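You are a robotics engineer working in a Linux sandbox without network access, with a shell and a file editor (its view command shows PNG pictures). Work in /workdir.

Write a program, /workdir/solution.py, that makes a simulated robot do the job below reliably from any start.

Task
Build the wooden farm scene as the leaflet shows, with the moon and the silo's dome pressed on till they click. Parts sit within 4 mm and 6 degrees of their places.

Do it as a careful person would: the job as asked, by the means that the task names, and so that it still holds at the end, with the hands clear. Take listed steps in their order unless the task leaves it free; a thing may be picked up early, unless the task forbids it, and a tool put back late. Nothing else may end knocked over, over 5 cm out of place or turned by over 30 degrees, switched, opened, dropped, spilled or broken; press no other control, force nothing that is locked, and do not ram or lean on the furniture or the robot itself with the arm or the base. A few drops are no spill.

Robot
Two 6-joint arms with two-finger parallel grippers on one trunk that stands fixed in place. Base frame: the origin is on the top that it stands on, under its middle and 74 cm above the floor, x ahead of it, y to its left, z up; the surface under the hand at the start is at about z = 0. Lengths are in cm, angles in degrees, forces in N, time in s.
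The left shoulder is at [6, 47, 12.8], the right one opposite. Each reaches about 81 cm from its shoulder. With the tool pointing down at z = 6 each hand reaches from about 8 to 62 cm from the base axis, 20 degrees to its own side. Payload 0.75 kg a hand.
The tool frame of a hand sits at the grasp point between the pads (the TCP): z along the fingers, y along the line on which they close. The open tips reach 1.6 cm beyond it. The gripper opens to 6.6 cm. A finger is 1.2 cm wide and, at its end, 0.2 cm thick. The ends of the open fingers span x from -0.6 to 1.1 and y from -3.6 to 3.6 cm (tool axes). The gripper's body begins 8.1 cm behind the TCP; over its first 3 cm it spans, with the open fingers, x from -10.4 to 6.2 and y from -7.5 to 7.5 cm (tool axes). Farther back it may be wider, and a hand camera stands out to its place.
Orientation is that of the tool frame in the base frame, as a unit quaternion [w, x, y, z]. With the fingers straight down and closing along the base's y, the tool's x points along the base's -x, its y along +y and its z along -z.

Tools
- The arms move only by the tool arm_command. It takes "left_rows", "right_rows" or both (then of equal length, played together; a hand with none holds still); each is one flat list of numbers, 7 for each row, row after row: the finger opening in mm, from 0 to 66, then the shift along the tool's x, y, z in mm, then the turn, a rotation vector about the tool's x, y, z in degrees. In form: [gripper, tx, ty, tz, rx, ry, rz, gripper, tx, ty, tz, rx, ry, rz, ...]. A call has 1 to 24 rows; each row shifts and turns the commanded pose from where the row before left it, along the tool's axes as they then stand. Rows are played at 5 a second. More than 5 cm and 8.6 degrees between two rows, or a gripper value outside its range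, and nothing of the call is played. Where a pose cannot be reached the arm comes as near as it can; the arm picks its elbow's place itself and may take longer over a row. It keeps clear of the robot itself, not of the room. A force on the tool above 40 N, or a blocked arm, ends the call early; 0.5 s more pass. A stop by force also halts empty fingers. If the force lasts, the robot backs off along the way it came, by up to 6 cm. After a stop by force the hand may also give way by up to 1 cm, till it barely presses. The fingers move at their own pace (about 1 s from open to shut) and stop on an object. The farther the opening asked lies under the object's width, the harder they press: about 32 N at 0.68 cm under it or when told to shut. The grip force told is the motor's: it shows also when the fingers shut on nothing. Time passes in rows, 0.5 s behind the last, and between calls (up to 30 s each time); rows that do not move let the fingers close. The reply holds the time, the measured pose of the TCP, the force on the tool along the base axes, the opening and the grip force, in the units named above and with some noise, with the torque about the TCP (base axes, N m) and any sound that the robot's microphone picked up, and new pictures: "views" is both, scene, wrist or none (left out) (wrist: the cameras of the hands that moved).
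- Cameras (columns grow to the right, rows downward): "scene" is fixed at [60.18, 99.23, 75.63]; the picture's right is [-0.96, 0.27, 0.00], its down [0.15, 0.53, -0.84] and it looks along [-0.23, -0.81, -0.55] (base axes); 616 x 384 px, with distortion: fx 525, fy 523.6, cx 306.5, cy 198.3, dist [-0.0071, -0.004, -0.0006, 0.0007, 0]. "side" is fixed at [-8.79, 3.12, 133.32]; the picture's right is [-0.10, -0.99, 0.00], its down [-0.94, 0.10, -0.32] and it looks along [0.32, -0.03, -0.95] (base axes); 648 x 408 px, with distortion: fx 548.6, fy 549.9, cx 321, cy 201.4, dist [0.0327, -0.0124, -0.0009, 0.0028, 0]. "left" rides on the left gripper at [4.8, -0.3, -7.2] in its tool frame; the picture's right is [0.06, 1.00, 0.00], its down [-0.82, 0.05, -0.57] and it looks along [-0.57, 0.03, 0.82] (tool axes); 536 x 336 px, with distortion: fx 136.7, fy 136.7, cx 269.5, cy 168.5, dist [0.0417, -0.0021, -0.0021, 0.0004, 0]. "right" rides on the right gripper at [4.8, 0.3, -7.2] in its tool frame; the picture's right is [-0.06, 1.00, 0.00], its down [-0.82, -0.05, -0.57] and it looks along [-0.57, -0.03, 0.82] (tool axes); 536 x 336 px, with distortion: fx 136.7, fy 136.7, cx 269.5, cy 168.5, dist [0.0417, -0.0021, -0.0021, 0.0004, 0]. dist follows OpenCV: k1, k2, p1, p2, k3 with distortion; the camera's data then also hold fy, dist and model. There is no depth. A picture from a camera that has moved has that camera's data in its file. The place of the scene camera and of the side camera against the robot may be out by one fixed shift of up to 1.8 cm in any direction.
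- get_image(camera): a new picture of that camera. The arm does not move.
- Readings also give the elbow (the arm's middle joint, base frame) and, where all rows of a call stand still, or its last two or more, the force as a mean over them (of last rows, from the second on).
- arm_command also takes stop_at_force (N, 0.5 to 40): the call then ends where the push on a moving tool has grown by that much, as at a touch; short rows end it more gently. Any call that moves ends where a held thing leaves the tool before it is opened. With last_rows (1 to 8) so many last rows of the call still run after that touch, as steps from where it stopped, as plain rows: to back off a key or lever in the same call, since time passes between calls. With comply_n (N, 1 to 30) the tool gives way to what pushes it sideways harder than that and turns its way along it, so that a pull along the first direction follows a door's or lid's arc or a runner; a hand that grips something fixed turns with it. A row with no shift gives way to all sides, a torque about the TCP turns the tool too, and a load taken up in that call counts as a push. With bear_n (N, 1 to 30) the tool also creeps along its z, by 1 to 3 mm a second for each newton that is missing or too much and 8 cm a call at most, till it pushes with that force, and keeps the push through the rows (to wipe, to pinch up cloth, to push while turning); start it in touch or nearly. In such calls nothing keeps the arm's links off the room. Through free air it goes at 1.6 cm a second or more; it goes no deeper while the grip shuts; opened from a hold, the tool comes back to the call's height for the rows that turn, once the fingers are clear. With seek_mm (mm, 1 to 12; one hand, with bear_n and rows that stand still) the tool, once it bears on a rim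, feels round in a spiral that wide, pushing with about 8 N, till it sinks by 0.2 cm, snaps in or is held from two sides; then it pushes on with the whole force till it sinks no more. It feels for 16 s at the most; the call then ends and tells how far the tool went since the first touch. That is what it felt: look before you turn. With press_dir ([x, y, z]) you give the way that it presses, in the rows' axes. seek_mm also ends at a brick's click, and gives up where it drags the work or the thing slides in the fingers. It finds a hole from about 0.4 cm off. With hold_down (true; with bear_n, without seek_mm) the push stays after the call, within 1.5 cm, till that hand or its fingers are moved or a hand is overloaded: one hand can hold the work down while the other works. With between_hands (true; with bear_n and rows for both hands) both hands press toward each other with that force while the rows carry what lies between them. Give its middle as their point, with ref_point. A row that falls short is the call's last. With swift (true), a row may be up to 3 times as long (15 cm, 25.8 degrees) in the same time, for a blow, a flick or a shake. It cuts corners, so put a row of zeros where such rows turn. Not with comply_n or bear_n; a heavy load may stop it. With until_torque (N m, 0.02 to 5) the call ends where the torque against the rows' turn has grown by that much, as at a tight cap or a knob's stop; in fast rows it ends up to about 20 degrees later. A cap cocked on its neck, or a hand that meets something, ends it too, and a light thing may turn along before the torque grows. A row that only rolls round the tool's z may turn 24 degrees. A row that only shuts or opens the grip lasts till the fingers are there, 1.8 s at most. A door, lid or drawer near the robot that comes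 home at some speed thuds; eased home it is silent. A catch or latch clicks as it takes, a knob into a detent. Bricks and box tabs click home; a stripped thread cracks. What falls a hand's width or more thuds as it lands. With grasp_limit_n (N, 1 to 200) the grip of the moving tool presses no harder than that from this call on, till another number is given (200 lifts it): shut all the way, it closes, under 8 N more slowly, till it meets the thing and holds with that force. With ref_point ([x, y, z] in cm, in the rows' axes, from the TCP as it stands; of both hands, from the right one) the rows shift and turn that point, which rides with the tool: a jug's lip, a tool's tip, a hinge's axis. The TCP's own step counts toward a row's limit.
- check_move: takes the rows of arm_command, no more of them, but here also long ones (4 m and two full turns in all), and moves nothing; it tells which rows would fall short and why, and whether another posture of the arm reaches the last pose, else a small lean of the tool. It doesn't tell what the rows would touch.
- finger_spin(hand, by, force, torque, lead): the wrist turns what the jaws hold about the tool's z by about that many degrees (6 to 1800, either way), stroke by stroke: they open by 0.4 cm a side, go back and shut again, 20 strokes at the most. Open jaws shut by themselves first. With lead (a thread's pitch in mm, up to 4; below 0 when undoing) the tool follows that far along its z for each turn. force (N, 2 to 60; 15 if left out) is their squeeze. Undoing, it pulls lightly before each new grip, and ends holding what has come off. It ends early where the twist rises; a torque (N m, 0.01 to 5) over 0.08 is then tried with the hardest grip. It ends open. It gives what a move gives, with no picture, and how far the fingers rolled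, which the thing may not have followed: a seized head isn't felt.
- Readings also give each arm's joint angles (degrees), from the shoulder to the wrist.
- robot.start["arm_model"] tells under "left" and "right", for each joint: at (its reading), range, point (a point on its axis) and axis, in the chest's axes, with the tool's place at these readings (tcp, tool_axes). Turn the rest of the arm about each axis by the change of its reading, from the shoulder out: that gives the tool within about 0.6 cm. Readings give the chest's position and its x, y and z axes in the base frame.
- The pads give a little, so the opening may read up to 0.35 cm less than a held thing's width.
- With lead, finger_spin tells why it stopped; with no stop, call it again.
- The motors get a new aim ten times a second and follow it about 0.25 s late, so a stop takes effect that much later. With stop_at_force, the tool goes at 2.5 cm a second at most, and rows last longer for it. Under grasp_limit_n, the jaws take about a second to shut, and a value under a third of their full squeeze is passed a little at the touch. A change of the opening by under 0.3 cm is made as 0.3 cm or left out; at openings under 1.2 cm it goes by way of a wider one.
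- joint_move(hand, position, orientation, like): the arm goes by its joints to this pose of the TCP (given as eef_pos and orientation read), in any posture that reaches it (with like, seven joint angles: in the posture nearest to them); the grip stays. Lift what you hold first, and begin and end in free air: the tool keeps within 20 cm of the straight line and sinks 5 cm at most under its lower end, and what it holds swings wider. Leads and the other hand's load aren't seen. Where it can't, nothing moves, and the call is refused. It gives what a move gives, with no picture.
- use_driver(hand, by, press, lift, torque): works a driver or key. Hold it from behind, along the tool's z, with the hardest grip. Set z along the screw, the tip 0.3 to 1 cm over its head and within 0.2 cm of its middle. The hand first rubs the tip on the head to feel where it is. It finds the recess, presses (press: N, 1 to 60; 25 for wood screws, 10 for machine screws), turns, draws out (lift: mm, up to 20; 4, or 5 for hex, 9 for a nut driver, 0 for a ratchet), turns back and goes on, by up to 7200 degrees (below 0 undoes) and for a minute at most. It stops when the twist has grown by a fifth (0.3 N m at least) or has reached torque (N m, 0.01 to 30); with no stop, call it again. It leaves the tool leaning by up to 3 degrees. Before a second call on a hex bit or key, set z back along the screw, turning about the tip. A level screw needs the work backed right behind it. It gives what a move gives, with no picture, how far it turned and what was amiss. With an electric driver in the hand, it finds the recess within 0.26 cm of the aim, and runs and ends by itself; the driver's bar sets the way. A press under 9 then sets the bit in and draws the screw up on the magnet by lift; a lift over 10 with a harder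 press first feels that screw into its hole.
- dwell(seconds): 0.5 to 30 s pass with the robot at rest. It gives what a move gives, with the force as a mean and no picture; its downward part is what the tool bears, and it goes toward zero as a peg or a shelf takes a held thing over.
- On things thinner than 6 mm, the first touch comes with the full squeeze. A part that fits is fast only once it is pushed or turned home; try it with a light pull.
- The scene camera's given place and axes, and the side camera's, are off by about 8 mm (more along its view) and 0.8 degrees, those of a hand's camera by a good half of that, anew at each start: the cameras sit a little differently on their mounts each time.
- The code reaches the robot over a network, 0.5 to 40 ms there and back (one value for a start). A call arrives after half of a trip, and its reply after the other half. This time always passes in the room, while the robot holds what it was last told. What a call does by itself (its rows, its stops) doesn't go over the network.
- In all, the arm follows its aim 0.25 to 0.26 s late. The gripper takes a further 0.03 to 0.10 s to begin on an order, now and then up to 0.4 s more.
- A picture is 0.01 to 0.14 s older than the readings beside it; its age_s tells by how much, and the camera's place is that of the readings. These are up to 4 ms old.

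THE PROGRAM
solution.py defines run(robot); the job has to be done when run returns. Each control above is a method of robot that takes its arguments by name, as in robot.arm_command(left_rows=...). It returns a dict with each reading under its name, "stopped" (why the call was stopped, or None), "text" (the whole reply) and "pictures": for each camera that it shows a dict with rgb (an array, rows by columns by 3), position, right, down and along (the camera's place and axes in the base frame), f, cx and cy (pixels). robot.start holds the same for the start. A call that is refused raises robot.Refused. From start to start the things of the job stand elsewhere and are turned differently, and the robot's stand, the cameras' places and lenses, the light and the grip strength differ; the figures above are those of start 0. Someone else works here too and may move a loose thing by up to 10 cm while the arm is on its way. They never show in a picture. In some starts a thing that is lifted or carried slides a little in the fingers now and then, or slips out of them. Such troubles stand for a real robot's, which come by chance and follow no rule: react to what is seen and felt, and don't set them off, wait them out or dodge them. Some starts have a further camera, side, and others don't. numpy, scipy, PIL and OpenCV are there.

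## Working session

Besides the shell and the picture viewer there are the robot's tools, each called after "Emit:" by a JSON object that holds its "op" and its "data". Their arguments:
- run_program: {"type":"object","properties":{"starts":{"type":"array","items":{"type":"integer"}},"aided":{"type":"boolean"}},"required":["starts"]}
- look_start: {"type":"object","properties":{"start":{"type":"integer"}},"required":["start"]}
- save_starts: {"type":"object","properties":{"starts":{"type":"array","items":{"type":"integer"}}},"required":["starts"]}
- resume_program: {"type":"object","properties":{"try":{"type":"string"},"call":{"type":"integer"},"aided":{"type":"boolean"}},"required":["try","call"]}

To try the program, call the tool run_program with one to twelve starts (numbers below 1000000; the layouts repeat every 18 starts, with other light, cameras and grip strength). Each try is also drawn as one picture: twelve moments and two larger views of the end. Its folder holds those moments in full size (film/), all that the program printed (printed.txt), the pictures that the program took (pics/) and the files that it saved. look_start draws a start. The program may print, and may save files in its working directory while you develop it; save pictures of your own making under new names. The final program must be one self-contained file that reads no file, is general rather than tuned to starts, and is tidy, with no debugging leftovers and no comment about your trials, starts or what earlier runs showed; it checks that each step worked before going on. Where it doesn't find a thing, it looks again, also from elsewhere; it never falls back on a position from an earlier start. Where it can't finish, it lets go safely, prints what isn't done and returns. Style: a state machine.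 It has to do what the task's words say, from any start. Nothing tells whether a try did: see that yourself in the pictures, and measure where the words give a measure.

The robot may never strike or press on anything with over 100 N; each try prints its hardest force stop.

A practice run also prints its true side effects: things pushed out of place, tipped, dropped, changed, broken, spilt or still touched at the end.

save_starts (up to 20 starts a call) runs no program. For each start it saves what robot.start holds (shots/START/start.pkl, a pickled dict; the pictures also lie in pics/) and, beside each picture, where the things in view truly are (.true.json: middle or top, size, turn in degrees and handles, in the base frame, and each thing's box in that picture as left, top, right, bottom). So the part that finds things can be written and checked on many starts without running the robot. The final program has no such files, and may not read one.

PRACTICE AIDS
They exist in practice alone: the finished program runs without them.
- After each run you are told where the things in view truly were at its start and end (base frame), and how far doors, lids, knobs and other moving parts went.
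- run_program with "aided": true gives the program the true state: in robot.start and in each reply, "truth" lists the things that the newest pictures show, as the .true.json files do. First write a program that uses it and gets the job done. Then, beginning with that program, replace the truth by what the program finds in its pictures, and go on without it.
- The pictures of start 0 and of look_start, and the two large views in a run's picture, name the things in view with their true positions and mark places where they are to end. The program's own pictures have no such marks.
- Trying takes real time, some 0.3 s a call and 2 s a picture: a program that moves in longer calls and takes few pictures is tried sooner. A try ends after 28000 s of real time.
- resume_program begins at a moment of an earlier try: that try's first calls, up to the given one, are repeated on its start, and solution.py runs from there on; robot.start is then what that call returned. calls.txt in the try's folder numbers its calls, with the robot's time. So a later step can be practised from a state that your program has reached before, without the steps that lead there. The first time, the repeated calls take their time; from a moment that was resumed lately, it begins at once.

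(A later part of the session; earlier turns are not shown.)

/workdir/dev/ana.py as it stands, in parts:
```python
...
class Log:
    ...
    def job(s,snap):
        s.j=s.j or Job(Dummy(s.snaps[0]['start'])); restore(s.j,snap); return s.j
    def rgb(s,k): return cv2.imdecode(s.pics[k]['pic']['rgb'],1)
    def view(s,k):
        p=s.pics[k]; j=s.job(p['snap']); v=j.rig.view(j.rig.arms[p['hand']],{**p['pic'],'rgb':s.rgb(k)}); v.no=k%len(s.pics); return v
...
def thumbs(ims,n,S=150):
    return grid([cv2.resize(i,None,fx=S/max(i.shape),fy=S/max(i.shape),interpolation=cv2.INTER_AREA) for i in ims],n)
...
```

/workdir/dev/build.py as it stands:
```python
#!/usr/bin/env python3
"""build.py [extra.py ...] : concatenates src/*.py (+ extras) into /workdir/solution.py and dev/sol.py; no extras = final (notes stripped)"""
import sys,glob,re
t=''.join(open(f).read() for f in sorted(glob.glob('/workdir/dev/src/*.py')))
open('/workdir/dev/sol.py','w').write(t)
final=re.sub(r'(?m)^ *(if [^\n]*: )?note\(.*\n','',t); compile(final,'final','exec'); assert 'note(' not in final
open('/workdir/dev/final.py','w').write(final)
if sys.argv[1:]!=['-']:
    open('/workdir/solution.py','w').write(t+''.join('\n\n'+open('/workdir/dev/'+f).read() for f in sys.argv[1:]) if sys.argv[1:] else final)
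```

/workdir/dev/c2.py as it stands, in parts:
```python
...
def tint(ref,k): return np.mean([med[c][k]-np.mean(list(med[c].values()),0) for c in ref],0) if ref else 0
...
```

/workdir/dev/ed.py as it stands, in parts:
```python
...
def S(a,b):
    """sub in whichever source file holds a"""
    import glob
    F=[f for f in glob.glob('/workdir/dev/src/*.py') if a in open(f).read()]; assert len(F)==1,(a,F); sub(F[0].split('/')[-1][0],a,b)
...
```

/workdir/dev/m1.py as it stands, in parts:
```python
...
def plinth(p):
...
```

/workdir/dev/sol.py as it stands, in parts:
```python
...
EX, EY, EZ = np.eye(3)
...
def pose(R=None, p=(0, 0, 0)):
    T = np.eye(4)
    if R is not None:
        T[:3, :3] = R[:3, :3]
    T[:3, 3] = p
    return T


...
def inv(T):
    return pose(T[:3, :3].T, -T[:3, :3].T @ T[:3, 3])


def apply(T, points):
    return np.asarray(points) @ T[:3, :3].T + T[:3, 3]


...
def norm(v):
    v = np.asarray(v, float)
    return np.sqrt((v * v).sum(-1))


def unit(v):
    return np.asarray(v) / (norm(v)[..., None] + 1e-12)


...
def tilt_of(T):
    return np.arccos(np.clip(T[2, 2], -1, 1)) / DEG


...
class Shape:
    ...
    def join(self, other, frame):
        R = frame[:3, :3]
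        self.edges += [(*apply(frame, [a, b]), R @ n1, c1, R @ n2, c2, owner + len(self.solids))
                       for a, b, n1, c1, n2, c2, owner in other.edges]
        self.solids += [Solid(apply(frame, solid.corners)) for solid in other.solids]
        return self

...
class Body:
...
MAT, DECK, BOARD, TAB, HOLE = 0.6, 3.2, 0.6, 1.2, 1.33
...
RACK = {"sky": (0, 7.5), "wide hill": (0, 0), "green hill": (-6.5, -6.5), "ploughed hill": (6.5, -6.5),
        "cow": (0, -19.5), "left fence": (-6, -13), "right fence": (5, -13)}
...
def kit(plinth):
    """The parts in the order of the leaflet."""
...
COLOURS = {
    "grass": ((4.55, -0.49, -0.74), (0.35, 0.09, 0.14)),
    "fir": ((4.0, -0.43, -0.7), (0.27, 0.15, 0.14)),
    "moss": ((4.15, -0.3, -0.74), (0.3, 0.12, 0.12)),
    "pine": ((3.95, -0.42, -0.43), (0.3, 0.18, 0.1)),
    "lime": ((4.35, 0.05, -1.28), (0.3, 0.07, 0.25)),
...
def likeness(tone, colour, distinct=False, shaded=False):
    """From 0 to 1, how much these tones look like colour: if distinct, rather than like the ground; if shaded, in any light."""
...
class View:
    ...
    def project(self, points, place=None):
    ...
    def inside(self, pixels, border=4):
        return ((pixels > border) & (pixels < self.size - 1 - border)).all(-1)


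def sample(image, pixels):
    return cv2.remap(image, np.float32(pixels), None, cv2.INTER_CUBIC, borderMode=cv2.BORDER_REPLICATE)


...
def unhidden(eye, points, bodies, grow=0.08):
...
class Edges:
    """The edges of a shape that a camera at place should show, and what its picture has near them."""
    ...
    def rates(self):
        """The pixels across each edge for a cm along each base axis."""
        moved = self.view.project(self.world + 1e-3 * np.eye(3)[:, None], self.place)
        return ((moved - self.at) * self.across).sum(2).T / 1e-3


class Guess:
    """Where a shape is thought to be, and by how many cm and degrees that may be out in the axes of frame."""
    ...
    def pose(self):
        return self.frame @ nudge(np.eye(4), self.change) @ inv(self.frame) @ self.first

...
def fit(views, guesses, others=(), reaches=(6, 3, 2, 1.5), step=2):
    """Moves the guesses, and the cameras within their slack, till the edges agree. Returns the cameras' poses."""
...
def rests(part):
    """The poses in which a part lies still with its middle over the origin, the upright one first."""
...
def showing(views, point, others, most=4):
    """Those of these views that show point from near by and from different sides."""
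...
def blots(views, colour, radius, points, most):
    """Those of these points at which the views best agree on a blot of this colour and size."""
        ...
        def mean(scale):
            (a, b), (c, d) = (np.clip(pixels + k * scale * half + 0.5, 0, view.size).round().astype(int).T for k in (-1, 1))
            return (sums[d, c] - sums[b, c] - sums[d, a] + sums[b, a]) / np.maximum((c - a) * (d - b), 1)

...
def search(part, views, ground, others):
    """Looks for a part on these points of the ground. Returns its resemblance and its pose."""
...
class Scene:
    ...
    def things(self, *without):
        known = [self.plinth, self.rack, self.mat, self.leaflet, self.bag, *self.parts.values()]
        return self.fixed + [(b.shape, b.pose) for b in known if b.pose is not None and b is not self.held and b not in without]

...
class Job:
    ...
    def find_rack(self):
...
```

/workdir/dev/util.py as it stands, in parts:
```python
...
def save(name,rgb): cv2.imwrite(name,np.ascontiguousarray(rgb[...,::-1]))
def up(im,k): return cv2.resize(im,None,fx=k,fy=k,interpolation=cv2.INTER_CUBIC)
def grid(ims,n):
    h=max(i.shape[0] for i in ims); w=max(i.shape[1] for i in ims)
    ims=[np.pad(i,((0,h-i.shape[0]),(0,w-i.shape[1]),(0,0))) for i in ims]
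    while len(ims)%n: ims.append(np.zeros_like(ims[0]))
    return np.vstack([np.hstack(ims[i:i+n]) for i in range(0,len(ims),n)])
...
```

View /workdir/runs/040_start89/film/11_1913s.png

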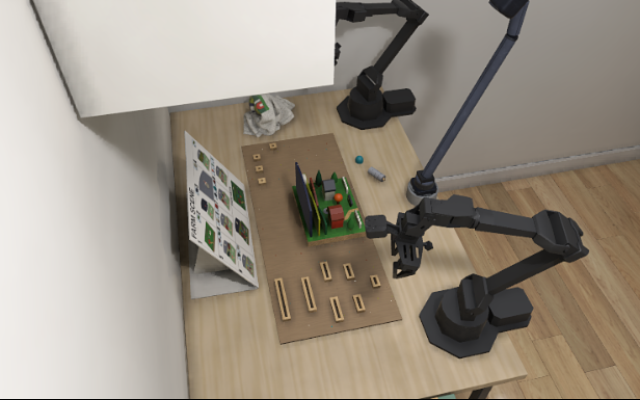

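View /tmp/a.png

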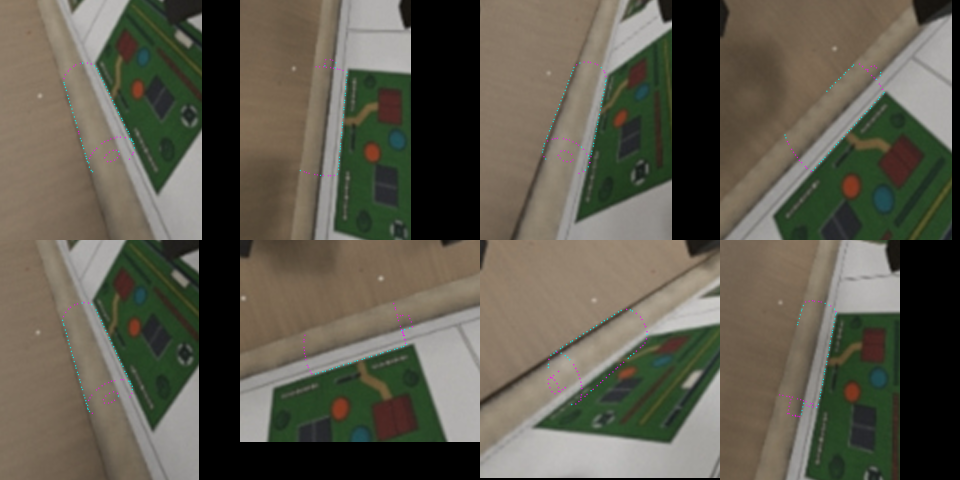

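```bash
cd /workdir/dev; cat cs.py sv.py; cat > x.py <<'E'
from ana import *
L=Log('040_start89')
K=[k for k,p in enumerate(L.pics) if 57<p['calls']<=152]
V=[L.view(k) for k in K]; j=L.job(L.snaps[2]); S=j.scene; p=j.parts['silo']; p.pose=None
pt=np.array([12,-11,1.3])
ims=[]
for v in V:
    u=v.project(pt)
    if v.inside(u):
        print(v.no,v.pose[:3,3],u,norm(v.pose[:3,3]-pt),unhidden(v.pose[:3,3],pt[None],v.screens+S.things()))
        im=np.pad(L.rgb(v.no),((40,40),(40,40),(0,0))); x,y=u.astype(int); ims.append(up(im[y:y+80,x:x+80],2))
cv2.imwrite('/tmp/b.png',grid(ims,6)[...,::-1])
E
python3 x.py
```

```text
"""collects, per run, the survey views and the first located pose of each part -> bench/*.pkl"""
from ana import *
import os
os.makedirs('bench',exist_ok=True)
for d in sorted(sum((glob.glob(f'/workdir/runs/{r}_*') for r in sys.argv[1:]),[])):
    if not os.path.exists(d+'/log.pkl'): continue
    L=Log(d[14:]); P={}
    for s in L.snaps:
        if s['state']=='PLAN' and s['part'] not in P: P[s['part']]=s['parts'][s['part']]['pose']
    s0=[s for s in L.snaps if s['state']=='CHOOSE'][0]
    for n in list(P):
        if norm((P[n]-s0['parts'][n]['pose'])[:3,3])>3: P[n]=s0['parts'][n]['pose']
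    K=[p for p in L.pics if p['snap']['state']=='SURVEY' and p['snap']['part'] is None][:14]
    pickle.dump(dict(pics=K,snaps=[L.snaps[0],s0],P=P),open('bench/'+d[14:]+'.pkl','wb'))
"""sv.py RUN... : offline search on the first survey's views; prints merits, flags wrong ones"""
from ana import *
NAMES={'short fir':'fir','wooden barn':'barn','wooden house':'house'}
def bench(r,ims,most=14):
    L=Log(r); K=[k for k,p in enumerate(L.pics) if p['snap']['state']=='SURVEY' and p['snap']['part'] is None]
    V=[]
    for k in K:
        v=L.view(k)
        if all(norm(gap(v.pose,w.pose))>1 for w in V) and len(V)<most: V.append(v)
    S=L.job(L.pics[K[0]]['snap']).scene; T=truth(int(L.dir.split('start')[1])%18); o=[]; t0=time.time()
    import ana; M={}; ana.note=lambda a,n,m,*r:M.update({n:m}); S.identify(V)
    for n in [n for n in S.parts if n not in RACK]:
        p=S.parts[n]; m,P=M.get(n),p.pose
        if P is None: o.append(n+':NONE'); continue
        t=min([t for t in T if NAMES.get(t['name'],t['name'])==p.kind],key=lambda t:norm(p.centre-t['centre']),default=None)
        bad=t and (norm(p.centre-t['centre'])>1.3 or abs(t['tilt']-tilt_of(P))>10) or not t and tilt_of(P)>20
        o.append(f"{n[:2]+n[-1]}:{m*100:.0f}"+(f'WRONG{p.centre.round()}{tilt_of(P):.0f}' if bad else ''))
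        if bad or m<.6: fit(showing(V,p.centre,S.things(p)),[Guess(p.shape,P,[.01]*6)],S.things(p),(2,1.5)); ims+=L.show(FITS[-1])[:2]
        if m<.4: p.pose=None
    print(L.dir[14:],len(V),*o,round(time.time()-t0),flush=True)
if __name__=='__main__':
    ims=[]
    for a in sys.argv[1:]:
        for d in sorted(glob.glob(f'/workdir/runs/{a}*')): bench(d[14:],ims)
    if ims: save('/tmp/a.png',thumbs(ims[:24],8,130))
18 [ 16.91 -29.68  26.86] [347.22  59.37] 32.03644844079808 [ True]
20 [10.15 10.63 26.37] [180.97 121.96] 33.161417669432346 [ True]
22 [ 23.07 -52.27  26.56] [347.49 197.72] 49.639009384756726 [False]
23 [ 15.98 -16.24  26.51] [246.65 167.19] 26.05647333277843 [ True]
24 [ 55.95 -37.6   26.46] [383.01 288.67] 57.206509836129 [False]
25 [10.68 13.97 26.4 ] [237.42 192.54] 35.42974751427359 [ True]
27 [ 5.32 26.22 26.43] [136.35 208.87] 45.401018307872846 [False]
32 [ 16.96 -29.77  26.57] [327.86 142.25] 31.866226249397176 [ True]
33 [19.86  9.85 26.26] [181.02 105.6 ] 33.46046140793535 [ True]
34 [ 54.55 -46.76  26.01] [527.34 231.32] 60.82386875863251 [False]
38 [ 16.15 -37.26  24.01] [315.95 165.7 ] 34.968461293310874 [ True]
39 [10.41 13.78 26.31] [238.18 193.1 ] 35.242947543970146 [ True]
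41 [50.08 -9.3  26.95] [290.5  314.25] 45.94333706088377 [ True]
42 [ 54.86 -54.88  26.64] [403.46 282.87] 66.3620567028825 [False]
```

View /tmp/b.png

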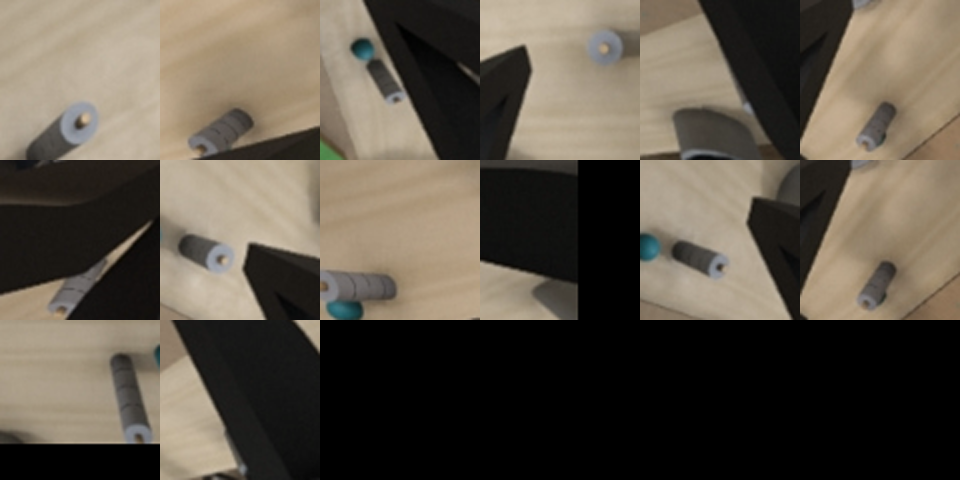

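```bash
cd /workdir/dev; cat > x.py <<'E'
from ana import *
L=Log('040_start89')
K=[k for k,p in enumerate(L.pics) if 57<p['calls']<=152]
V=[L.view(k) for k in K]; j=L.job(L.snaps[2]); S=j.scene; part=j.parts['silo']; part.pose=None
ground=S.ground(S.rack); others=S.things()
for views in (V[:9],V):
  for number,rest in enumerate(rests(part)):
    *middle,height=apply(rest,part.bulk.centre)
    print(number,tilt_of(rest),height,ground[blots(views, part.colour, np.median(part.bulk.high - part.bulk.low) / 2, ground + height * EZ, 10)].round(1).tolist())
for v in V:
    if v.no in (18,20,23,25,32):
        u=v.project(np.array([[13.5,-13,1.3]])); t=sample(v.tone,u[None])[0]; print(v.no,t,likeness(t,'grey',True))
E
python3 x.py
```

```text
0 0.0 3.0 [[31.7, 23.6, 0.6], [31.7, 26.4, 0.6], [32.4, 34.1, 0.6], [41.5, 2.6, 3.2], [57.6, 8.9, 0.0], [56.9, 5.4, 0.0], [37.3, 3.3, 3.2], [6.5, 9.6, 0.0], [5.8, 1.9, 0.0], [35.9, 12.4, 0.6]]
1 89.99999999991 1.2944000000047124 [[42.2, 2.6, 3.2], [57.6, -7.2, 0.0], [57.6, -10.0, 0.0], [58.3, 4.7, 0.0], [52.7, -31.7, 0.6], [58.3, 7.5, 0.0], [57.6, -4.4, 0.0], [27.5, 32.0, 0.6], [33.8, 36.2, 0.6], [36.6, 3.3, 3.2]]
2 180.0 3.7 [[31.7, 26.4, 0.6], [31.7, 34.1, 0.6], [31.7, 23.6, 0.6], [56.9, 8.9, 0.0], [5.8, 1.9, 0.0], [25.4, 29.2, 0.6], [42.2, 3.3, 3.2], [31.7, 36.9, 0.6], [35.9, 12.4, 0.6], [6.5, 9.6, 0.0]]
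0 0.0 3.0 [[32.4, 34.1, 0.6], [31.7, 37.6, 0.6], [31.7, 26.4, 0.6], [31.7, 23.6, 0.6], [41.5, 2.6, 3.2], [56.9, -9.3, 0.0], [56.9, 6.8, 0.0], [5.8, 1.9, 0.0], [56.9, -12.8, 0.0], [3.0, 5.4, 0.0]]
1 89.99999999991 1.2944000000047124 [[57.6, -7.2, 0.0], [57.6, -10.0, 0.0], [42.2, 2.6, 3.2], [33.1, 38.3, 0.6], [33.1, 34.1, 0.6], [58.3, 6.8, 0.0], [35.9, 2.6, 3.2], [57.6, -4.4, 0.0], [57.6, -12.8, 0.0], [52.7, -31.7, 0.6]]
2 180.0 3.7 [[31.7, 34.8, 0.6], [31.7, 37.6, 0.6], [31.7, 26.4, 0.6], [31.7, 23.6, 0.6], [25.4, 29.9, 0.6], [5.8, 1.9, 0.0], [3.0, 5.4, 0.0], [52.7, 40.4, 0.6], [56.9, -14.9, 0.0], [40.8, 2.6, 3.2]]
18 [[ 5.08  0.06 -0.01]] [0.99]
20 [[ 4.81  0.14 -0.22]] [0.03]
23 [[ 5.02  0.14 -0.18]] [0.17]
25 [[ 4.82  0.14 -0.22]] [0.04]
32 [[ 5.07  0.06 -0.02]] [0.99]
```

```bash
cd /workdir/dev; cat > x.py <<'E'
from ana import *
L=Log('040_start89')
K=[k for k,p in enumerate(L.pics) if 57<p['calls']<=152]
V=[L.view(k) for k in K]; j=L.job(L.snaps[2]); S=j.scene; part=j.parts['silo']; part.pose=None
print([a.tint for a in j.arms])
ground=S.ground(S.rack); others=S.things()
near=ground[norm(ground-(14,-14,0))<7]
m,P=search(part,V,near,others); print(m,P[:3,3],tilt_of(P))
pt=P[:3,3]+3*EZ; ims=[];im2=[]
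for v in V:
    u=v.project(pt)
    if v.inside(u) and unhidden(v.pose[:3,3],pt[None],v.screens,.3)[0]:
        t=sample(v.tone,u[None,None])[0]; print(v.no,L.pics[v.no]['hand'],round(norm(v.pose[:3,3]-pt)),t,likeness(t,'grey',True))
        if len(ims)<4: ims.append(L.rgb(v.no)); im2.append(np.dstack([np.uint8(255*likeness(v.tone,'grey',True))]*3))
save('/tmp/b.png',thumbs(ims+im2,4,270))
E
python3 x.py
```

```text
[array([ 0.  , -0.01,  0.  ]), array([ 0.  , -0.06,  0.02])]
0.6296600657771927 [ 15.19 -15.83  -0.18] 0.6011187195389526
18 right 28 [[ 4.41  0.1  -0.08]] [1.]
23 right 24 [[4.85 0.06 0.01]] [0.99]
25 left 38 [[ 4.56  0.08 -0.04]] [1.]
32 right 28 [[ 4.4   0.1  -0.08]] [1.]
33 left 35 [[ 4.76  0.05 -0.01]] [1.]
38 right 30 [[ 4.3   0.1  -0.09]] [0.99]
39 left 38 [[ 4.51  0.08 -0.04]] [1.]
41 right 43 [[ 4.34  0.11 -0.08]] [0.99]
```

View /tmp/b.png

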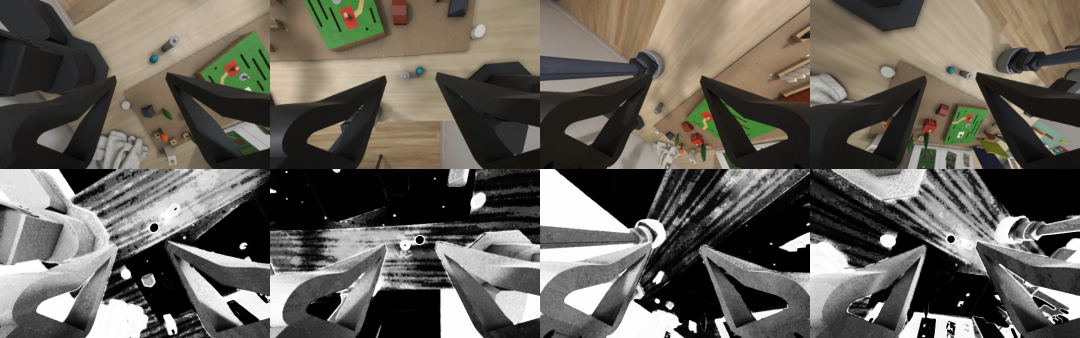

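```bash
cd /workdir/dev; python3 cs.py 040; python3 - <<'E'
import pickle,numpy as np
f='/workdir/dev/bench/040_start89.pkl'; d=pickle.load(open(f,'rb')); T=np.eye(4); T[:3,3]=15.19,-15.83,-.1; d['P']['silo']=T; d['P']['dome']=d['snaps'][1]['parts']['dome']['pose']; d['snaps'][1]['parts']['silo']['pose']=T; pickle.dump(d,open(f,'wb'))
E
cat > x.py <<'E'
from ana import *
np.set_printoptions(precision=2,floatmode='fixed')
R={}
for f in sorted(glob.glob('bench/*.pkl')):
    L=Log.__new__(Log); vars(L).update(pickle.load(open(f,'rb'))); L.j=None
    V=[L.view(k) for k in range(len(L.pics)) if L.pics[k]['hand']=='right']; j=L.job(L.snaps[1]); S=j.scene
    G=S.ground(pitch=1.5); G=G[(G[:,0]<55)&(G[:,0]>8)]; D={'mat':[],'table':[],'silo':[],'house':[],'moon':[],'grass':[]}
    for v in V:
        u=v.project(G); ok=v.inside(u)&unhidden(v.pose[:3,3],G+.3*EZ,v.screens+S.things(),.1)&(norm(G-v.pose[:3,3])<40); t=sample(v.tone,u[None])[0]
        D['table'].append(t[ok&(G[:,2]==0)]); D['mat'].append(t[ok&(G[:,2]==MAT)]); D['grass'].append(t[ok&(G[:,2]==DECK)])
    for n in('silo','house','moon'):
        p=j.parts[n]; p.pose=L.P.get(n,p.pose); near=showing(V,p.centre,S.things(p)); g=Guess(p.shape,p.pose,(1,1,.3,4,4,15)); fit(near,[g],S.things(p),(3,2,1.5))
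        D[n]=[sample(e.view.tone,(e.at[m]+(e.at[m].mean(0)-e.at[m])*.35)[None])[0] for e in g.edges for m in [e.outline&(e.before==p.colour)] if m.any()]
    D={k:np.vstack(v) for k,v in D.items()}; R[f]=D,j.arms[1].tint
    print(f[15:-4],*[f'{x*100:3.0f}' for x in j.arms[1].tint[1:]],*['|'+k[:2]+' '+' '.join(f'{x*100:3.0f}' for x in np.median(v,0)) for k,v in D.items()],'|tsd',*[f'{x*100:2.0f}' for x in np.diff(np.percentile(D['table'],[16,84],axis=0),axis=0)[0]/2])
pickle.dump(R,open('col3.pkl','wb'))
E
python3 x.py
```

```text
57  -1   3 |ma 476  20 -26 |ta 511  13 -20 |si 450   9 -12 |ho 510   8 -13 |mo 549   4  -9 |gr 450 -47 -67 |tsd 15  1  3
61   2  -6 |ma 486  20 -22 |ta 507  14 -19 |si 484   7  -1 |ho 501   8  -8 |mo 521   7  -8 |gr 468 -47 -66 |tsd 21  2  3
63  -0   3 |ma 481  19 -25 |ta 520  13 -21 |si 440  10 -12 |ho 512  10 -16 |mo 531   7 -11 |gr 464 -44 -63 |tsd 15  1  3
64  -2  -2 |ma 481  19 -24 |ta 508  13 -20 |si 454   8  -5 |ho 506   8 -11 |mo 532   5  -8 |gr 460 -48 -72 |tsd 14  1  3
65   4  -3 |ma 476  20 -28 |ta 511  13 -23 |si 470   7  -7 |ho 501   9 -14 |mo 532   6 -12 |gr 461 -49 -73 |tsd 16  1  3
66  -3   3 |ma 497  20 -28 |ta 530  14 -23 |si 486  13 -16 |ho 541   7 -12 |mo 557   3  -7 |gr 480 -45 -70 |tsd 16  2  3
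67   7  -8 |ma 476  20 -27 |ta 511  13 -22 |si 465   9 -11 |ho 500   9 -14 |mo 541   5 -10 |gr 457 -52 -78 |tsd 15  1  3
68  -1   1 |ma 477  20 -26 |ta 510  13 -20 |si 460   7  -4 |ho 494  10 -14 |mo 546   3  -7 |gr 463 -43 -62 |tsd 17  1  3
69   4  -6 |ma 490  19 -22 |ta 520  13 -18 |si 459   9  -7 |ho 515   8 -10 |mo 553  -2  -5 |gr 474 -44 -59 |tsd 17  1  3
70  -1  -4 |ma 461  20 -25 |ta 498  14 -21 |si 475   9  -8 |ho 482  12 -16 |mo 521   7 -10 |gr 444 -51 -74 |tsd 13  1  3
71  -2  -5 |ma 496  20 -21 |ta 524  14 -17 |si 523   9  -4 |ho 533   8  -7 |mo 541   6  -6 |gr 486 -39 -58 |tsd 16  2  3
72   3  -3 |ma 494  22 -28 |ta 529  15 -21 |si 497  11  -9 |ho 499  15 -15 |mo 554  -1  -5 |gr 474 -46 -73 |tsd 12  2  2
73   1  -3 |ma 499  21 -26 |ta 536  13 -20 |si 472  13 -11 |ho 523  11 -13 |mo 554   1  -5 |gr 473 -45 -74 |tsd 13  5  3
74  -0  -4 |ma 477  19 -28 |ta 509  13 -23 |si 435  11 -16 |ho 516   7 -14 |mo 538   4 -12 |gr 455 -48 -72 |tsd 18  1  3
75   1  -6 |ma 483  22 -26 |ta 516  16 -20 |si 497   7  -2 |ho 529  12 -15 |mo 541   5  -6 |gr 458 -46 -73 |tsd 15  2  2
76  -2   2 |ma 492  20 -28 |ta 524  14 -23 |si 516   8  -8 |ho 505  11 -15 |mo 538   7 -13 |gr 481 -40 -66 |tsd 19  3  3
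77   3  -3 |ma 476  20 -27 |ta 503  13 -24 |si 457   9 -12 |ho 494   9 -16 |mo 537   4 -11 |gr 456 -48 -71 |tsd 16  1  3
78   3  -4 |ma 477  20 -27 |ta 509  13 -22 |si 493   4  -2 |ho 520   7 -11 |mo 535   5 -10 |gr 474 -39 -56 |tsd 18  1  3
79  -6  -1 |ma 468  19 -22 |ta 492  13 -18 |si 423   8  -6 |ho 496   9  -9 |mo 518   6  -8 |gr 442 -49 -66 |tsd 20  1  3
80  -3   5 |ma 487  19 -27 |ta 517  13 -23 |si 442  10 -13 |ho 521   7 -13 |mo 548   6 -12 |gr 476 -43 -64 |tsd 15  1  3
73  -1  -2 |ma 500  23 -26 |ta 536  15 -21 |si 468  15 -11 |ho 524  12 -12 |mo 554   3  -6 |gr 477 -41 -70 |tsd 13  5  3
76  -2   1 |ma 490  20 -28 |ta 521  15 -22 |si 514   9  -9 |ho 503  11 -15 |mo 534   8 -12 |gr 478 -40 -65 |tsd 18  3  3
81   2  -8 |ma 488  20 -26 |ta 523  14 -21 |si 469  10  -9 |ho 494  12 -17 |mo 542   7 -11 |gr 475 -44 -64 |tsd 14  1  3
82  -2  -7 |ma 478  19 -23 |ta 508  13 -17 |si 448   9  -7 |ho 502   9 -10 |mo 537   4  -4 |gr 451 -50 -75 |tsd 14  1  3
83  -4  -1 |ma 480  20 -25 |ta 510  13 -22 |si 466   6  -5 |ho 509   9 -12 |mo 538   6 -10 |gr 463 -44 -68 |tsd 13  1  3
84   5  -5 |ma 471  20 -26 |ta 499  13 -24 |si 478   8  -8 |ho 514   7 -12 |mo 531   5 -11 |gr 446 -49 -75 |tsd 14  1  3
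85  -2  -1 |ma 492  23 -28 |ta 525  17 -22 |si 523  10  -8 |ho 516  12 -14 |mo 551   3  -5 |gr 472 -44 -74 |tsd 17  3  3
86   5  -5 |ma 489  19 -27 |ta 519  13 -22 |si 473   7  -8 |ho 519   8 -13 |mo 549   0  -7 |gr 471 -45 -72 |tsd 14  2  3
87  -4  -5 |ma 505  22 -24 |ta 534  16 -18 |si 477  13  -9 |ho 521  13 -13 |mo 554   5  -5 |gr 494 -36 -57 |tsd 12  3  2Traceback (most recent call last):
  File "/workdir/dev/x.py", line 12, in <module>
    p=j.parts[n]; p.pose=L.P.get(n,p.pose); near=showing(V,p.centre,S.things(p)); g=Guess(p.shape,p.pose,(1,1,.3,4,4,15)); fit(near,[g],S.things(p),(3,2,1.5))
                                                                                                                           ~~~^^^^^^^^^^^^^^^^^^^^^^^^^^^^^^^^
  File "<string>", line 2372, in fit
  File "<string>", line 910, in fit
    return _nx.concatenate(arrs, 0, dtype=dtype, casting=casting)
           ~~~~~~~~~~~~~~~^^^^^^^^^^^^^^^^^^^^^^^^^^^^^^^^^^^^^^^
ValueError: need at least one array to concatenate
```

```bash
cd /workdir/dev; cat > tn.py <<'E'
"""collects raw tones (no tint) per run, hand, colour -> col4.pkl"""
from ana import *
import collections
R={}
for d in sorted(sum((glob.glob(f'/workdir/runs/{r}_*') for r in sys.argv[1:]),[])):
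    L=Log(d[14:]); s1=[s for s in L.snaps if s['state']=='CHOOSE'][0]; D=collections.defaultdict(list)
    j=L.job(s1); cal={a.hand:(a.offsets,a.mount,a.tint) for a in j.arms}
    for k,p in enumerate(L.pics):
        st=p['snap']['state']; h=p['hand']
        if st not in('CALIBRATE','SURVEY','LOCATE') or k<2: continue
        p['snap']['arms'][h].update(offsets=cal[h][0],mount=cal[h][1],tint=0); v=L.view(k)
        nx=s1 if st!='LOCATE' else [s for s in L.snaps if s['calls']>=p['calls']][0]
        if st=='LOCATE' and nx['state']!='PLAN': continue
        j=L.job(nx); S=j.scene; G=S.ground(pitch=2); G=G[(G[:,0]<55)&(G[:,0]>8)]; eye=v.pose[:3,3]
        u=v.project(G); ok=v.inside(u)&unhidden(eye,G+.3*EZ,v.screens+S.things(),.1)&(norm(G-eye)<45); t=sample(v.tone,u[None])[0]
        for c,z in(('table',0),('mat',MAT),('grass',DECK)): D[h,c,st].append(t[ok&(G[:,2]==z)])
        if st=='LOCATE':
            q=j.part; e=Edges(v,v.pose,q.shape,q.pose,S.things(q)); m=e.outline&(e.before==q.colour)
            if m.any(): D[h,q.name,st].append(sample(v.tone,(e.at[m]+(e.at[m].mean(0)-e.at[m])*.35)[None])[0])
    R[d[-2:]]=dict(D),{h:c[2] for h,c in cal.items()}
pickle.dump(R,open('col4.pkl','wb'))
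E
time python3 tn.py 034 036 040; cat > x.py <<'E'
import pickle,numpy as np
R=pickle.load(open('col4.pkl','rb')); F=lambda v:' '.join(f'{x*100:4.0f}' for x in v); F1=lambda v:' '.join(f'{x*100:4.1f}' for x in v)
med=lambda D,k:np.median(np.vstack(D[k]),0)
for r in('89','72','70'):
    for st in('CALIBRATE','SURVEY'): print(r,st,[round(float(np.median(t[:,0])),2) for t in R[r][0]['right','mat',st] if len(t)>20][:12])
keys=sorted({k for D,_ in R.values() for k in D})
for k in keys:
    rs=[r for r in R if k in R[r][0] and sum(map(len,R[r][0][k]))>10]
    if len(rs)<15: continue
    h=k[0]; M=np.array([med(R[r][0],k) for r in rs]); old=np.array([R[r][1][h] for r in rs]); mat=np.array([med(R[r][0],(h,'mat','CALIBRATE')) for r in rs]); tab=np.array([med(R[r][0],(h,'table','CALIBRATE')) for r in rs])
    print(f'{h[0]} {k[1][:11]:11} {k[2][:3]}',F((M-old).mean(0)),'| old',F1((M-old).std(0)),'| mat',F1((M-mat).std(0)),'| tab',F1((M-tab).std(0)))
E
python3 x.py
```

```text
89 CALIBRATE []
89 SURVEY []
72 CALIBRATE []
72 SURVEY []
70 CALIBRATE []
70 SURVEY []
l cow         LOC  407   10   -7 | old 17.7  1.1  2.1 | mat  nan  nan  nan | tab 15.8  1.5  2.0
l green hill  LOC  400  -47  -42 | old 13.0  2.4  1.8 | mat  nan  nan  nan | tab  8.8  3.0  1.4
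l left fence  LOC  508    9  -13 | old 12.1  0.9  1.6 | mat  nan  nan  nan | tab  8.1  1.6  1.3
l ploughed hi LOC  407   74  -37 | old 12.8  1.2  2.2 | mat  nan  nan  nan | tab  7.2  1.8  1.8
l right fence LOC  501   10  -14 | old 13.6  1.0  1.6 | mat  nan  nan  nan | tab  7.2  1.4  1.0
l sky         LOC  383    0   29 | old 11.1  1.2  1.8 | mat  nan  nan  nan | tab  7.1  2.0  1.3
l table       CAL  519   12  -20 | old 14.2  1.4  1.4 | mat  nan  nan  nan | tab  0.0  0.0  0.0
l table       LOC  521   12  -20 | old 13.2  1.7  1.5 | mat  nan  nan  nan | tab  5.2  0.9  0.7
l table       SUR  515   13  -20 | old 14.8  1.5  1.7 | mat  nan  nan  nan | tab  4.8  0.9  0.6
l wide hill   LOC  435    2 -131 | old 11.2  0.9  3.4 | mat  nan  nan  nan | tab  7.4  1.7  3.3
r autumn tree LOC  443   79  -86 | old 10.4  1.2  3.3 | mat  nan  nan  nan | tab  7.6  1.6  2.6
r barn        LOC  437   93  -29 | old 17.8  6.5  4.1 | mat  nan  nan  nan | tab 15.0  6.9  3.4
r barn roof   LOC  425   69  -30 | old 14.9  3.8  4.0 | mat  nan  nan  nan | tab 14.0  4.1  3.3
r dome        LOC  441  -71    2 | old 18.1  6.0  2.4 | mat  nan  nan  nan | tab 12.9  6.3  1.5
r house       LOC  499   11  -15 | old 18.0  2.4  3.8 | mat  nan  nan  nan | tab 14.7  2.3  3.0
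r house roof  LOC  424    4    1 | old 15.3  1.5  2.2 | mat  nan  nan  nan | tab 10.2  2.0  1.0
r left fir    LOC  400  -48  -71 | old 13.5  3.0  2.2 | mat  nan  nan  nan | tab  9.3  3.3  1.2
r moon        LOC  540    5   -9 | old 10.5  1.4  2.8 | mat  nan  nan  nan | tab  9.1  1.6  1.8
r right fir   LOC  399  -48  -70 | old 10.9  3.3  3.2 | mat  nan  nan  nan | tab  7.3  3.8  2.4
r silo        LOC  456   10  -10 | old 15.7  1.8  2.8 | mat  nan  nan  nan | tab 13.6  2.2  1.7
r table       CAL  524   13  -20 | old 10.9  1.1  1.8 | mat  nan  nan  nan | tab  0.0  0.0  0.0
r table       LOC  516   14  -21 | old 12.0  1.0  1.8 | mat  nan  nan  nan | tab  4.9  1.3  0.6
r table       SUR  515   14  -21 | old 11.1  1.1  2.1 | mat  nan  nan  nan | tab  3.8  1.5  0.6
r tall fir    LOC  382  -35  -42 | old 14.6  3.2  2.5 | mat  nan  nan  nan | tab  9.5  3.6  1.9
real	1m6.502s
user	2m2.559s
sys	0m2.057s
numpy/_core/fromnumeric.py:3860: RuntimeWarning: Mean of empty slice.
  return _methods._mean(a, axis=axis, dtype=dtype,
numpy/_core/_methods.py:136: RuntimeWarning: invalid value encountered in divide
  ret = um.true_divide(
```

```bash
cd /workdir/dev; grep -n 'mgrid' src/*; python3 - <<'E'
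from ed import *
S('points = np.mgrid[3:68:pitch, -52:48:pitch, 0:1].reshape(3, -1).T','points = np.mgrid[3:68:pitch, -52:48:pitch, 0:1.0].reshape(3, -1).T')
E
python3 build.py -; python3 tn.py 034 036 040; python3 x.py
```

```text
src/d_see.py:424:    ground = np.mgrid[0:150, 0:240].transpose(1, 2, 0) * cell + low
src/g_scene.py:65:        points = np.mgrid[3:68:pitch, -52:48:pitch, 0:1].reshape(3, -1).T
src/g_scene.py:115:        spots = start[:3, 3] + np.mgrid[-9:10, -9:10, 0:1].reshape(3, -1).T
src/h_job.py:14:        self.spots = np.mgrid[-0.4:0.41:0.02, -0.4:0.41:0.02].transpose(1, 2, 0)
89 CALIBRATE [4.62, 4.68, 4.66, 4.62, 4.73, 4.7, 4.72, 4.46]
89 SURVEY [4.69, 4.81, 4.79, 4.79, 4.71, 4.76, 4.71, 4.68, 4.72, 4.67, 4.68, 4.83]
72 CALIBRATE [4.94, 4.93, 4.97, 5.01, 4.89, 4.88, 4.78, 4.87]
72 SURVEY [5.08, 4.9, 4.99, 5.03, 4.96, 4.92, 4.91, 5.0, 4.88, 4.92, 5.03, 4.98]
70 CALIBRATE [4.63, 4.66, 4.6, 4.58, 4.54, 4.46, 4.68, 4.52]
70 SURVEY [4.6, 4.61, 4.62, 4.64, 4.67, 4.58, 4.55]
l cow         LOC  407   10   -7 | old 17.7  1.1  2.1 | mat 13.5  0.9  1.9 | tab 14.4  1.6  2.0
l grass       CAL  453  -50  -74 | old 12.9  2.0  2.1 | mat  1.7  1.8  1.9 | tab  3.6  2.5  1.9
l grass       LOC  451  -48  -76 | old 13.1  4.0  3.5 | mat  3.6  4.0  3.3 | tab  4.8  4.5  3.5
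l grass       SUR  456  -50  -76 | old 12.5  3.6  3.9 | mat  3.5  3.5  3.9 | tab  4.4  4.1  3.9
l green hill  LOC  400  -47  -42 | old 13.0  2.4  1.8 | mat  7.6  2.4  1.0 | tab  7.8  3.0  1.4
l left fence  LOC  508    9  -13 | old 12.1  0.9  1.6 | mat  5.4  1.0  1.2 | tab  5.8  1.4  1.2
l mat         CAL  480   20  -26 | old 13.0  0.6  1.8 | mat  0.0  0.0  0.0 | tab  3.2  1.2  1.2
l mat         LOC  486   20  -26 | old 12.2  0.5  1.6 | mat  2.7  0.2  0.5 | tab  4.2  1.2  1.1
l mat         SUR  482   19  -26 | old 12.3  0.5  1.6 | mat  3.0  0.4  0.9 | tab  4.3  1.2  1.4
l ploughed hi LOC  407   74  -37 | old 12.8  1.2  2.2 | mat  5.9  1.1  1.3 | tab  6.0  1.9  1.8
l right fence LOC  501   10  -14 | old 13.6  1.0  1.6 | mat  7.0  0.8  1.1 | tab  6.8  1.5  1.0
l sky         LOC  383    0   29 | old 11.1  1.2  1.8 | mat  6.0  1.3  1.0 | tab  5.6  2.0  1.3
l table       CAL  520   12  -20 | old 12.7  1.3  1.4 | mat  3.2  1.2  1.2 | tab  0.0  0.0  0.0
l table       LOC  523   12  -20 | old 10.7  1.6  1.4 | mat  4.4  1.4  0.9 | tab  5.0  0.8  0.6
l table       SUR  516   13  -20 | old 12.7  1.3  1.6 | mat  4.6  1.0  1.2 | tab  4.2  1.1  0.6
l wide hill   LOC  435    2 -131 | old 11.2  0.9  3.4 | mat  6.0  0.9  2.7 | tab  5.6  1.8  3.2
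r autumn tree LOC  443   79  -86 | old 10.4  1.2  3.3 | mat  5.5  0.8  2.6 | tab  5.5  1.5  2.7
r barn        LOC  437   93  -29 | old 17.8  6.5  4.1 | mat 14.3  6.4  3.3 | tab 14.1  6.9  3.3
r barn roof   LOC  425   69  -30 | old 14.9  3.8  4.0 | mat 11.8  3.3  3.0 | tab 11.5  4.1  3.1
r dome        LOC  441  -71    2 | old 18.1  6.0  2.4 | mat 12.0  6.0  1.3 | tab 12.5  6.3  1.3
r grass       CAL  468  -43  -65 | old 11.0  2.5  2.6 | mat  2.4  2.0  1.8 | tab  2.9  3.0  1.7
r grass       LOC  461  -40  -62 | old 10.4  2.9  4.0 | mat  5.2  2.7  3.2 | tab  5.4  3.3  3.5
r grass       SUR  467  -45  -68 | old 11.7  3.0  5.1 | mat  5.5  3.0  4.1 | tab  5.7  3.5  4.5
r house       LOC  499   11  -15 | old 18.0  2.4  3.8 | mat 13.9  2.0  3.1 | tab 14.2  2.2  2.9
r house roof  LOC  424    4    1 | old 15.3  1.5  2.2 | mat  8.3  0.9  1.1 | tab  8.8  1.9  0.9
r left fir    LOC  400  -48  -71 | old 13.5  3.0  2.2 | mat  9.2  2.4  0.9 | tab  9.1  3.3  1.1
r mat         CAL  479   21  -27 | old 11.1  1.0  2.2 | mat  0.0  0.0  0.0 | tab  2.6  1.4  1.0
r mat         LOC  481   21  -27 | old 10.5  1.1  2.3 | mat  2.6  0.4  0.7 | tab  3.3  1.4  1.1
r mat         SUR  484   20  -26 | old 10.3  1.0  2.5 | mat  2.9  0.4  0.9 | tab  3.1  1.4  1.1
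r moon        LOC  540    5   -9 | old 10.5  1.4  2.8 | mat  7.9  1.6  2.2 | tab  7.3  1.5  1.7
r right fir   LOC  399  -48  -70 | old 10.9  3.3  3.2 | mat  7.6  3.0  2.2 | tab  7.7  3.9  2.3
r silo        LOC  456   10  -10 | old 15.7  1.8  2.8 | mat 14.0  1.1  1.8 | tab 14.0  2.2  1.7
r table       CAL  525   13  -20 | old  9.9  1.1  1.9 | mat  2.6  1.4  1.0 | tab  0.0  0.0  0.0
r table       LOC  517   14  -21 | old 12.0  1.0  1.8 | mat  4.7  0.6  1.0 | tab  4.7  1.3  0.6
r table       SUR  516   14  -21 | old 10.9  1.1  2.1 | mat  4.0  0.4  1.0 | tab  3.7  1.4  0.6
r tall fir    LOC  382  -35  -42 | old 14.6  3.2  2.5 | mat  9.5  2.7  1.9 | tab  9.5  3.6  1.9
```

```bash
cd /workdir/dev; python3 - <<'E'
from ed import *
D('colour_cast','''
def colour_cast(views, mat, others):
    """How far a camera's tones lie from the usual ones, judged on these points of the mat."""
    tones = []
    for view in views:
        pixels, eye = view.project(mat), view.pose[:3, 3]
        seen = view.inside(pixels) & unhidden(eye, mat + 0.3 * EZ, view.screens + others) & (norm(mat - eye) < 45)
        tones.append(sample(view.tone, pixels[None])[0, seen])
    return np.median(np.vstack(tones), 0) - (4.8, 0.2, -0.265)
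''')
S('''            arm.tint = colour_cast([edges for owner, _, edges in self.sightings if owner is arm], self.plinth.pose)
        self.find_rack()
''','''        self.find_rack()
        ground = scene.ground(pitch=2)
        for arm in self.arms:
            views = [edges.view for owner, _, edges in self.sightings if owner is arm]
            arm.tint = colour_cast(views, ground[ground[:, 2] == MAT], scene.things())
''')
S('"mat": ((4.72, 0.195, -0.295), (0.25, 0.03, 0.04))','"mat": ((4.75, 0.2, -0.275), (0.25, 0.03, 0.04))')
S('"table": ((5.12, 0.115, -0.245), (0.22, 0.022, 0.03))','"table": ((5.15, 0.13, -0.215), (0.22, 0.022, 0.035))')
E
python3 build.py -
cat > x.py <<'E'
import pickle,numpy as np,collections
from ana import COLOURS,kit,Body,likeness
R=pickle.load(open('col4.pkl','rb')); F=lambda v:' '.join(f'{x*100:4.0f}' for x in v)
P=kit(Body(None)); A=collections.defaultdict(list); T={}
for r,(D,_) in R.items():
    T[r]={h:np.median(np.vstack(D[h,'mat','CALIBRATE']),0)-(4.8,.2,-.265) for h in('left','right')}
    for (h,n,st),v in D.items(): A[P[n].colour if n in P else n].append(np.vstack(v)-T[r][h])
pickle.dump(T,open('tints.pkl','wb'))
for c,v in A.items():
    v=np.vstack(v); q=np.percentile(v,[2.5,16,50,84,97.5],axis=0); print(f'{c:7}',F(COLOURS[c][0]),'/',F(COLOURS[c][1]),'| lo',F(q[0]),'| med',F(q[2]),'| hi',F(q[4]),'| sd',F((q[3]-q[1])/2),'| like %.2f %.2f'%(likeness(v,c).mean(),likeness(v,c,True).mean()),*['%.2f'%likeness(np.vstack(A[g]),c,True).mean() for g in('mat','table')])
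E
python3 x.py
```

```text
table    515   13  -22 /   22    2    4 | lo  479    6  -26 | med  520   13  -20 | hi  539   16  -15 | sd   14    2    3 | like 0.93 0.17 0.02 0.17
mat      475   20  -28 /   25    3    4 | lo  442   14  -32 | med  483   20  -26 | hi  505   23  -19 | sd   14    2    3 | like 0.95 0.17 0.17 0.01
grass    455  -49  -74 /   35    9   14 | lo  401  -59  -87 | med  459  -46  -69 | hi  525   62  -12 | sd   19   16   14 | like 0.81 0.81 0.00 0.00
navy     380    1   28 /   30    7    9 | lo  364   -4   18 | med  383    1   29 | hi  406    6   34 | sd    9    3    3 | like 0.99 0.99 0.00 0.00
cream    536    4  -12 /   25    5    7 | lo  467   -1  -20 | med  539    5   -9 | hi  559   13   -0 | sd   16    2    3 | like 0.95 0.92 0.00 0.10
lime     435    5 -128 /   30    7   25 | lo  407   -0 -161 | med  436    3 -131 | hi  485    6 -101 | sd   21    2   15 | like 0.99 0.99 0.00 0.00
soil     410   80  -42 /   35   18   12 | lo  380   65  -48 | med  410   74  -37 | hi  466   84  -25 | sd   31    5    8 | like 0.98 0.98 0.00 0.00
pine     395  -42  -43 /   30   18   10 | lo  360  -59  -54 | med  392  -44  -42 | hi  440  -23  -32 | sd   21   11    4 | like 0.99 0.99 0.00 0.00
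white    510    8  -15 /   30    5    7 | lo  451    4  -27 | med  504   10  -14 | hi  543   18   -7 | sd   23    3    4 | like 0.95 0.73 0.03 0.20
grey     468    6   -7 /   35    6    7 | lo  417    2  -27 | med  463    9   -9 | hi  526   19    1 | sd   37    4    6 | like 0.94 0.88 0.01 0.05
red      435  100  -30 /   40   19   12 | lo  372   19  -40 | med  439   94  -28 | hi  520  110  -10 | sd   42   23    8 | like 0.86 0.85 0.00 0.00
slate    427    4    0 /   27    4    6 | lo  352   -0  -14 | med  423    3    2 | hi  453   14    6 | sd   20    2    3 | like 0.93 0.93 0.00 0.00
teal     442  -78    0 /   35   28    8 | lo  377  -86   -9 | med  445  -72    3 | hi  489  -47    5 | sd   33   12    4 | like 0.98 0.98 0.00 0.00
maroon   427   63  -33 /   35   11   11 | lo  361   46  -41 | med  428   68  -30 | hi  473   77  -11 | sd   33    9    9 | like 0.95 0.95 0.00 0.00
fir      400  -43  -70 /   27   15   14 | lo  371  -60  -77 | med  401  -49  -70 | hi  434  -33  -58 | sd   17    8    4 | like 0.99 0.99 0.00 0.00
orange   445   75  -85 /   30   14   18 | lo  402   61 -107 | med  444   78  -85 | hi  490   83  -44 | sd   24    4   12 | like 0.97 0.97 0.00 0.00
black    375    6  -10 /   30    8   10 | lo  358  -15  -48 | med  407   10   -7 | hi  502   18    4 | sd   32    5    8 | like 0.81 0.79 0.00 0.00
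```

```bash
cd /workdir/dev; cat > bn.py <<'E'
"""bn.py SLICE : true and false search merits over bench"""
from ana import *
import scipy.linalg
cv2.setNumThreads(1)
TT=pickle.load(open('tints.pkl','rb')); R=[]
def weakest(g):
    A=np.eye(3)*1.;B=np.zeros((3,3))
    for e in g.edges:
        if len(e.at): r=unit(e.rates()); A+=r.T@(r*e.boldness[:,None]); B+=r.T@(r*(e.boldness*e.weight/(1+(e.left/.8)**4))[:,None])
    return scipy.linalg.eigh(B,A)[0][0]
for f in [f for f in sorted(glob.glob('bench/*.pkl')) if '039' not in f][int(sys.argv[1])::2]:
    L=Log.__new__(Log); vars(L).update(pickle.load(open(f,'rb'))); L.j=None
    for p in L.pics: p['snap']['arms'][p['hand']]['tint']=TT.get(f[-6:-4],{}).get(p['hand'],p['snap']['arms'][p['hand']]['tint'])
    V=[L.view(k) for k in range(len(L.pics))]; j=L.job(L.snaps[1]); S=j.scene
    for n,T in L.P.items():
        if n not in RACK: j.parts[n].pose=T
    for n,p in j.parts.items():
        for true in (1,0):
            if true and n in RACK or not true and n not in('silo','house','moon','house roof','left fence'): continue
            w=[p]*true; t0=time.time(); G=S.ground(S.rack,*w); others=S.things(*w); m,P=search(p,V,G,others); FITS.clear()
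            if P is None: R.append((f[-6:-4],n,true,0,0,0,99,0,None)); continue
            g=Guess(p.shape,P,[.05]*3+[1]*3); near=showing(V,apply(P,p.shape.centre),others) or V[:1]; fit(near,[g],others,(2,1.5))
            R.append((f[-6:-4],n,true,m,g.quality,weakest(g),norm(apply(P,p.shape.centre)-p.centre),tilt_of(inv(P)@p.pose),P))
    pickle.dump(R,open(f'/tmp/bn{sys.argv[1]}.pkl','wb'))
E
export OMP_NUM_THREADS=1 OPENBLAS_NUM_THREADS=1; time (python3 bn.py 0 & python3 bn.py 1; wait)
```

```text
Still running in the background as job /tmp/bash_jobs.1000/d3d33d0f67e3 (pid 4325).
```

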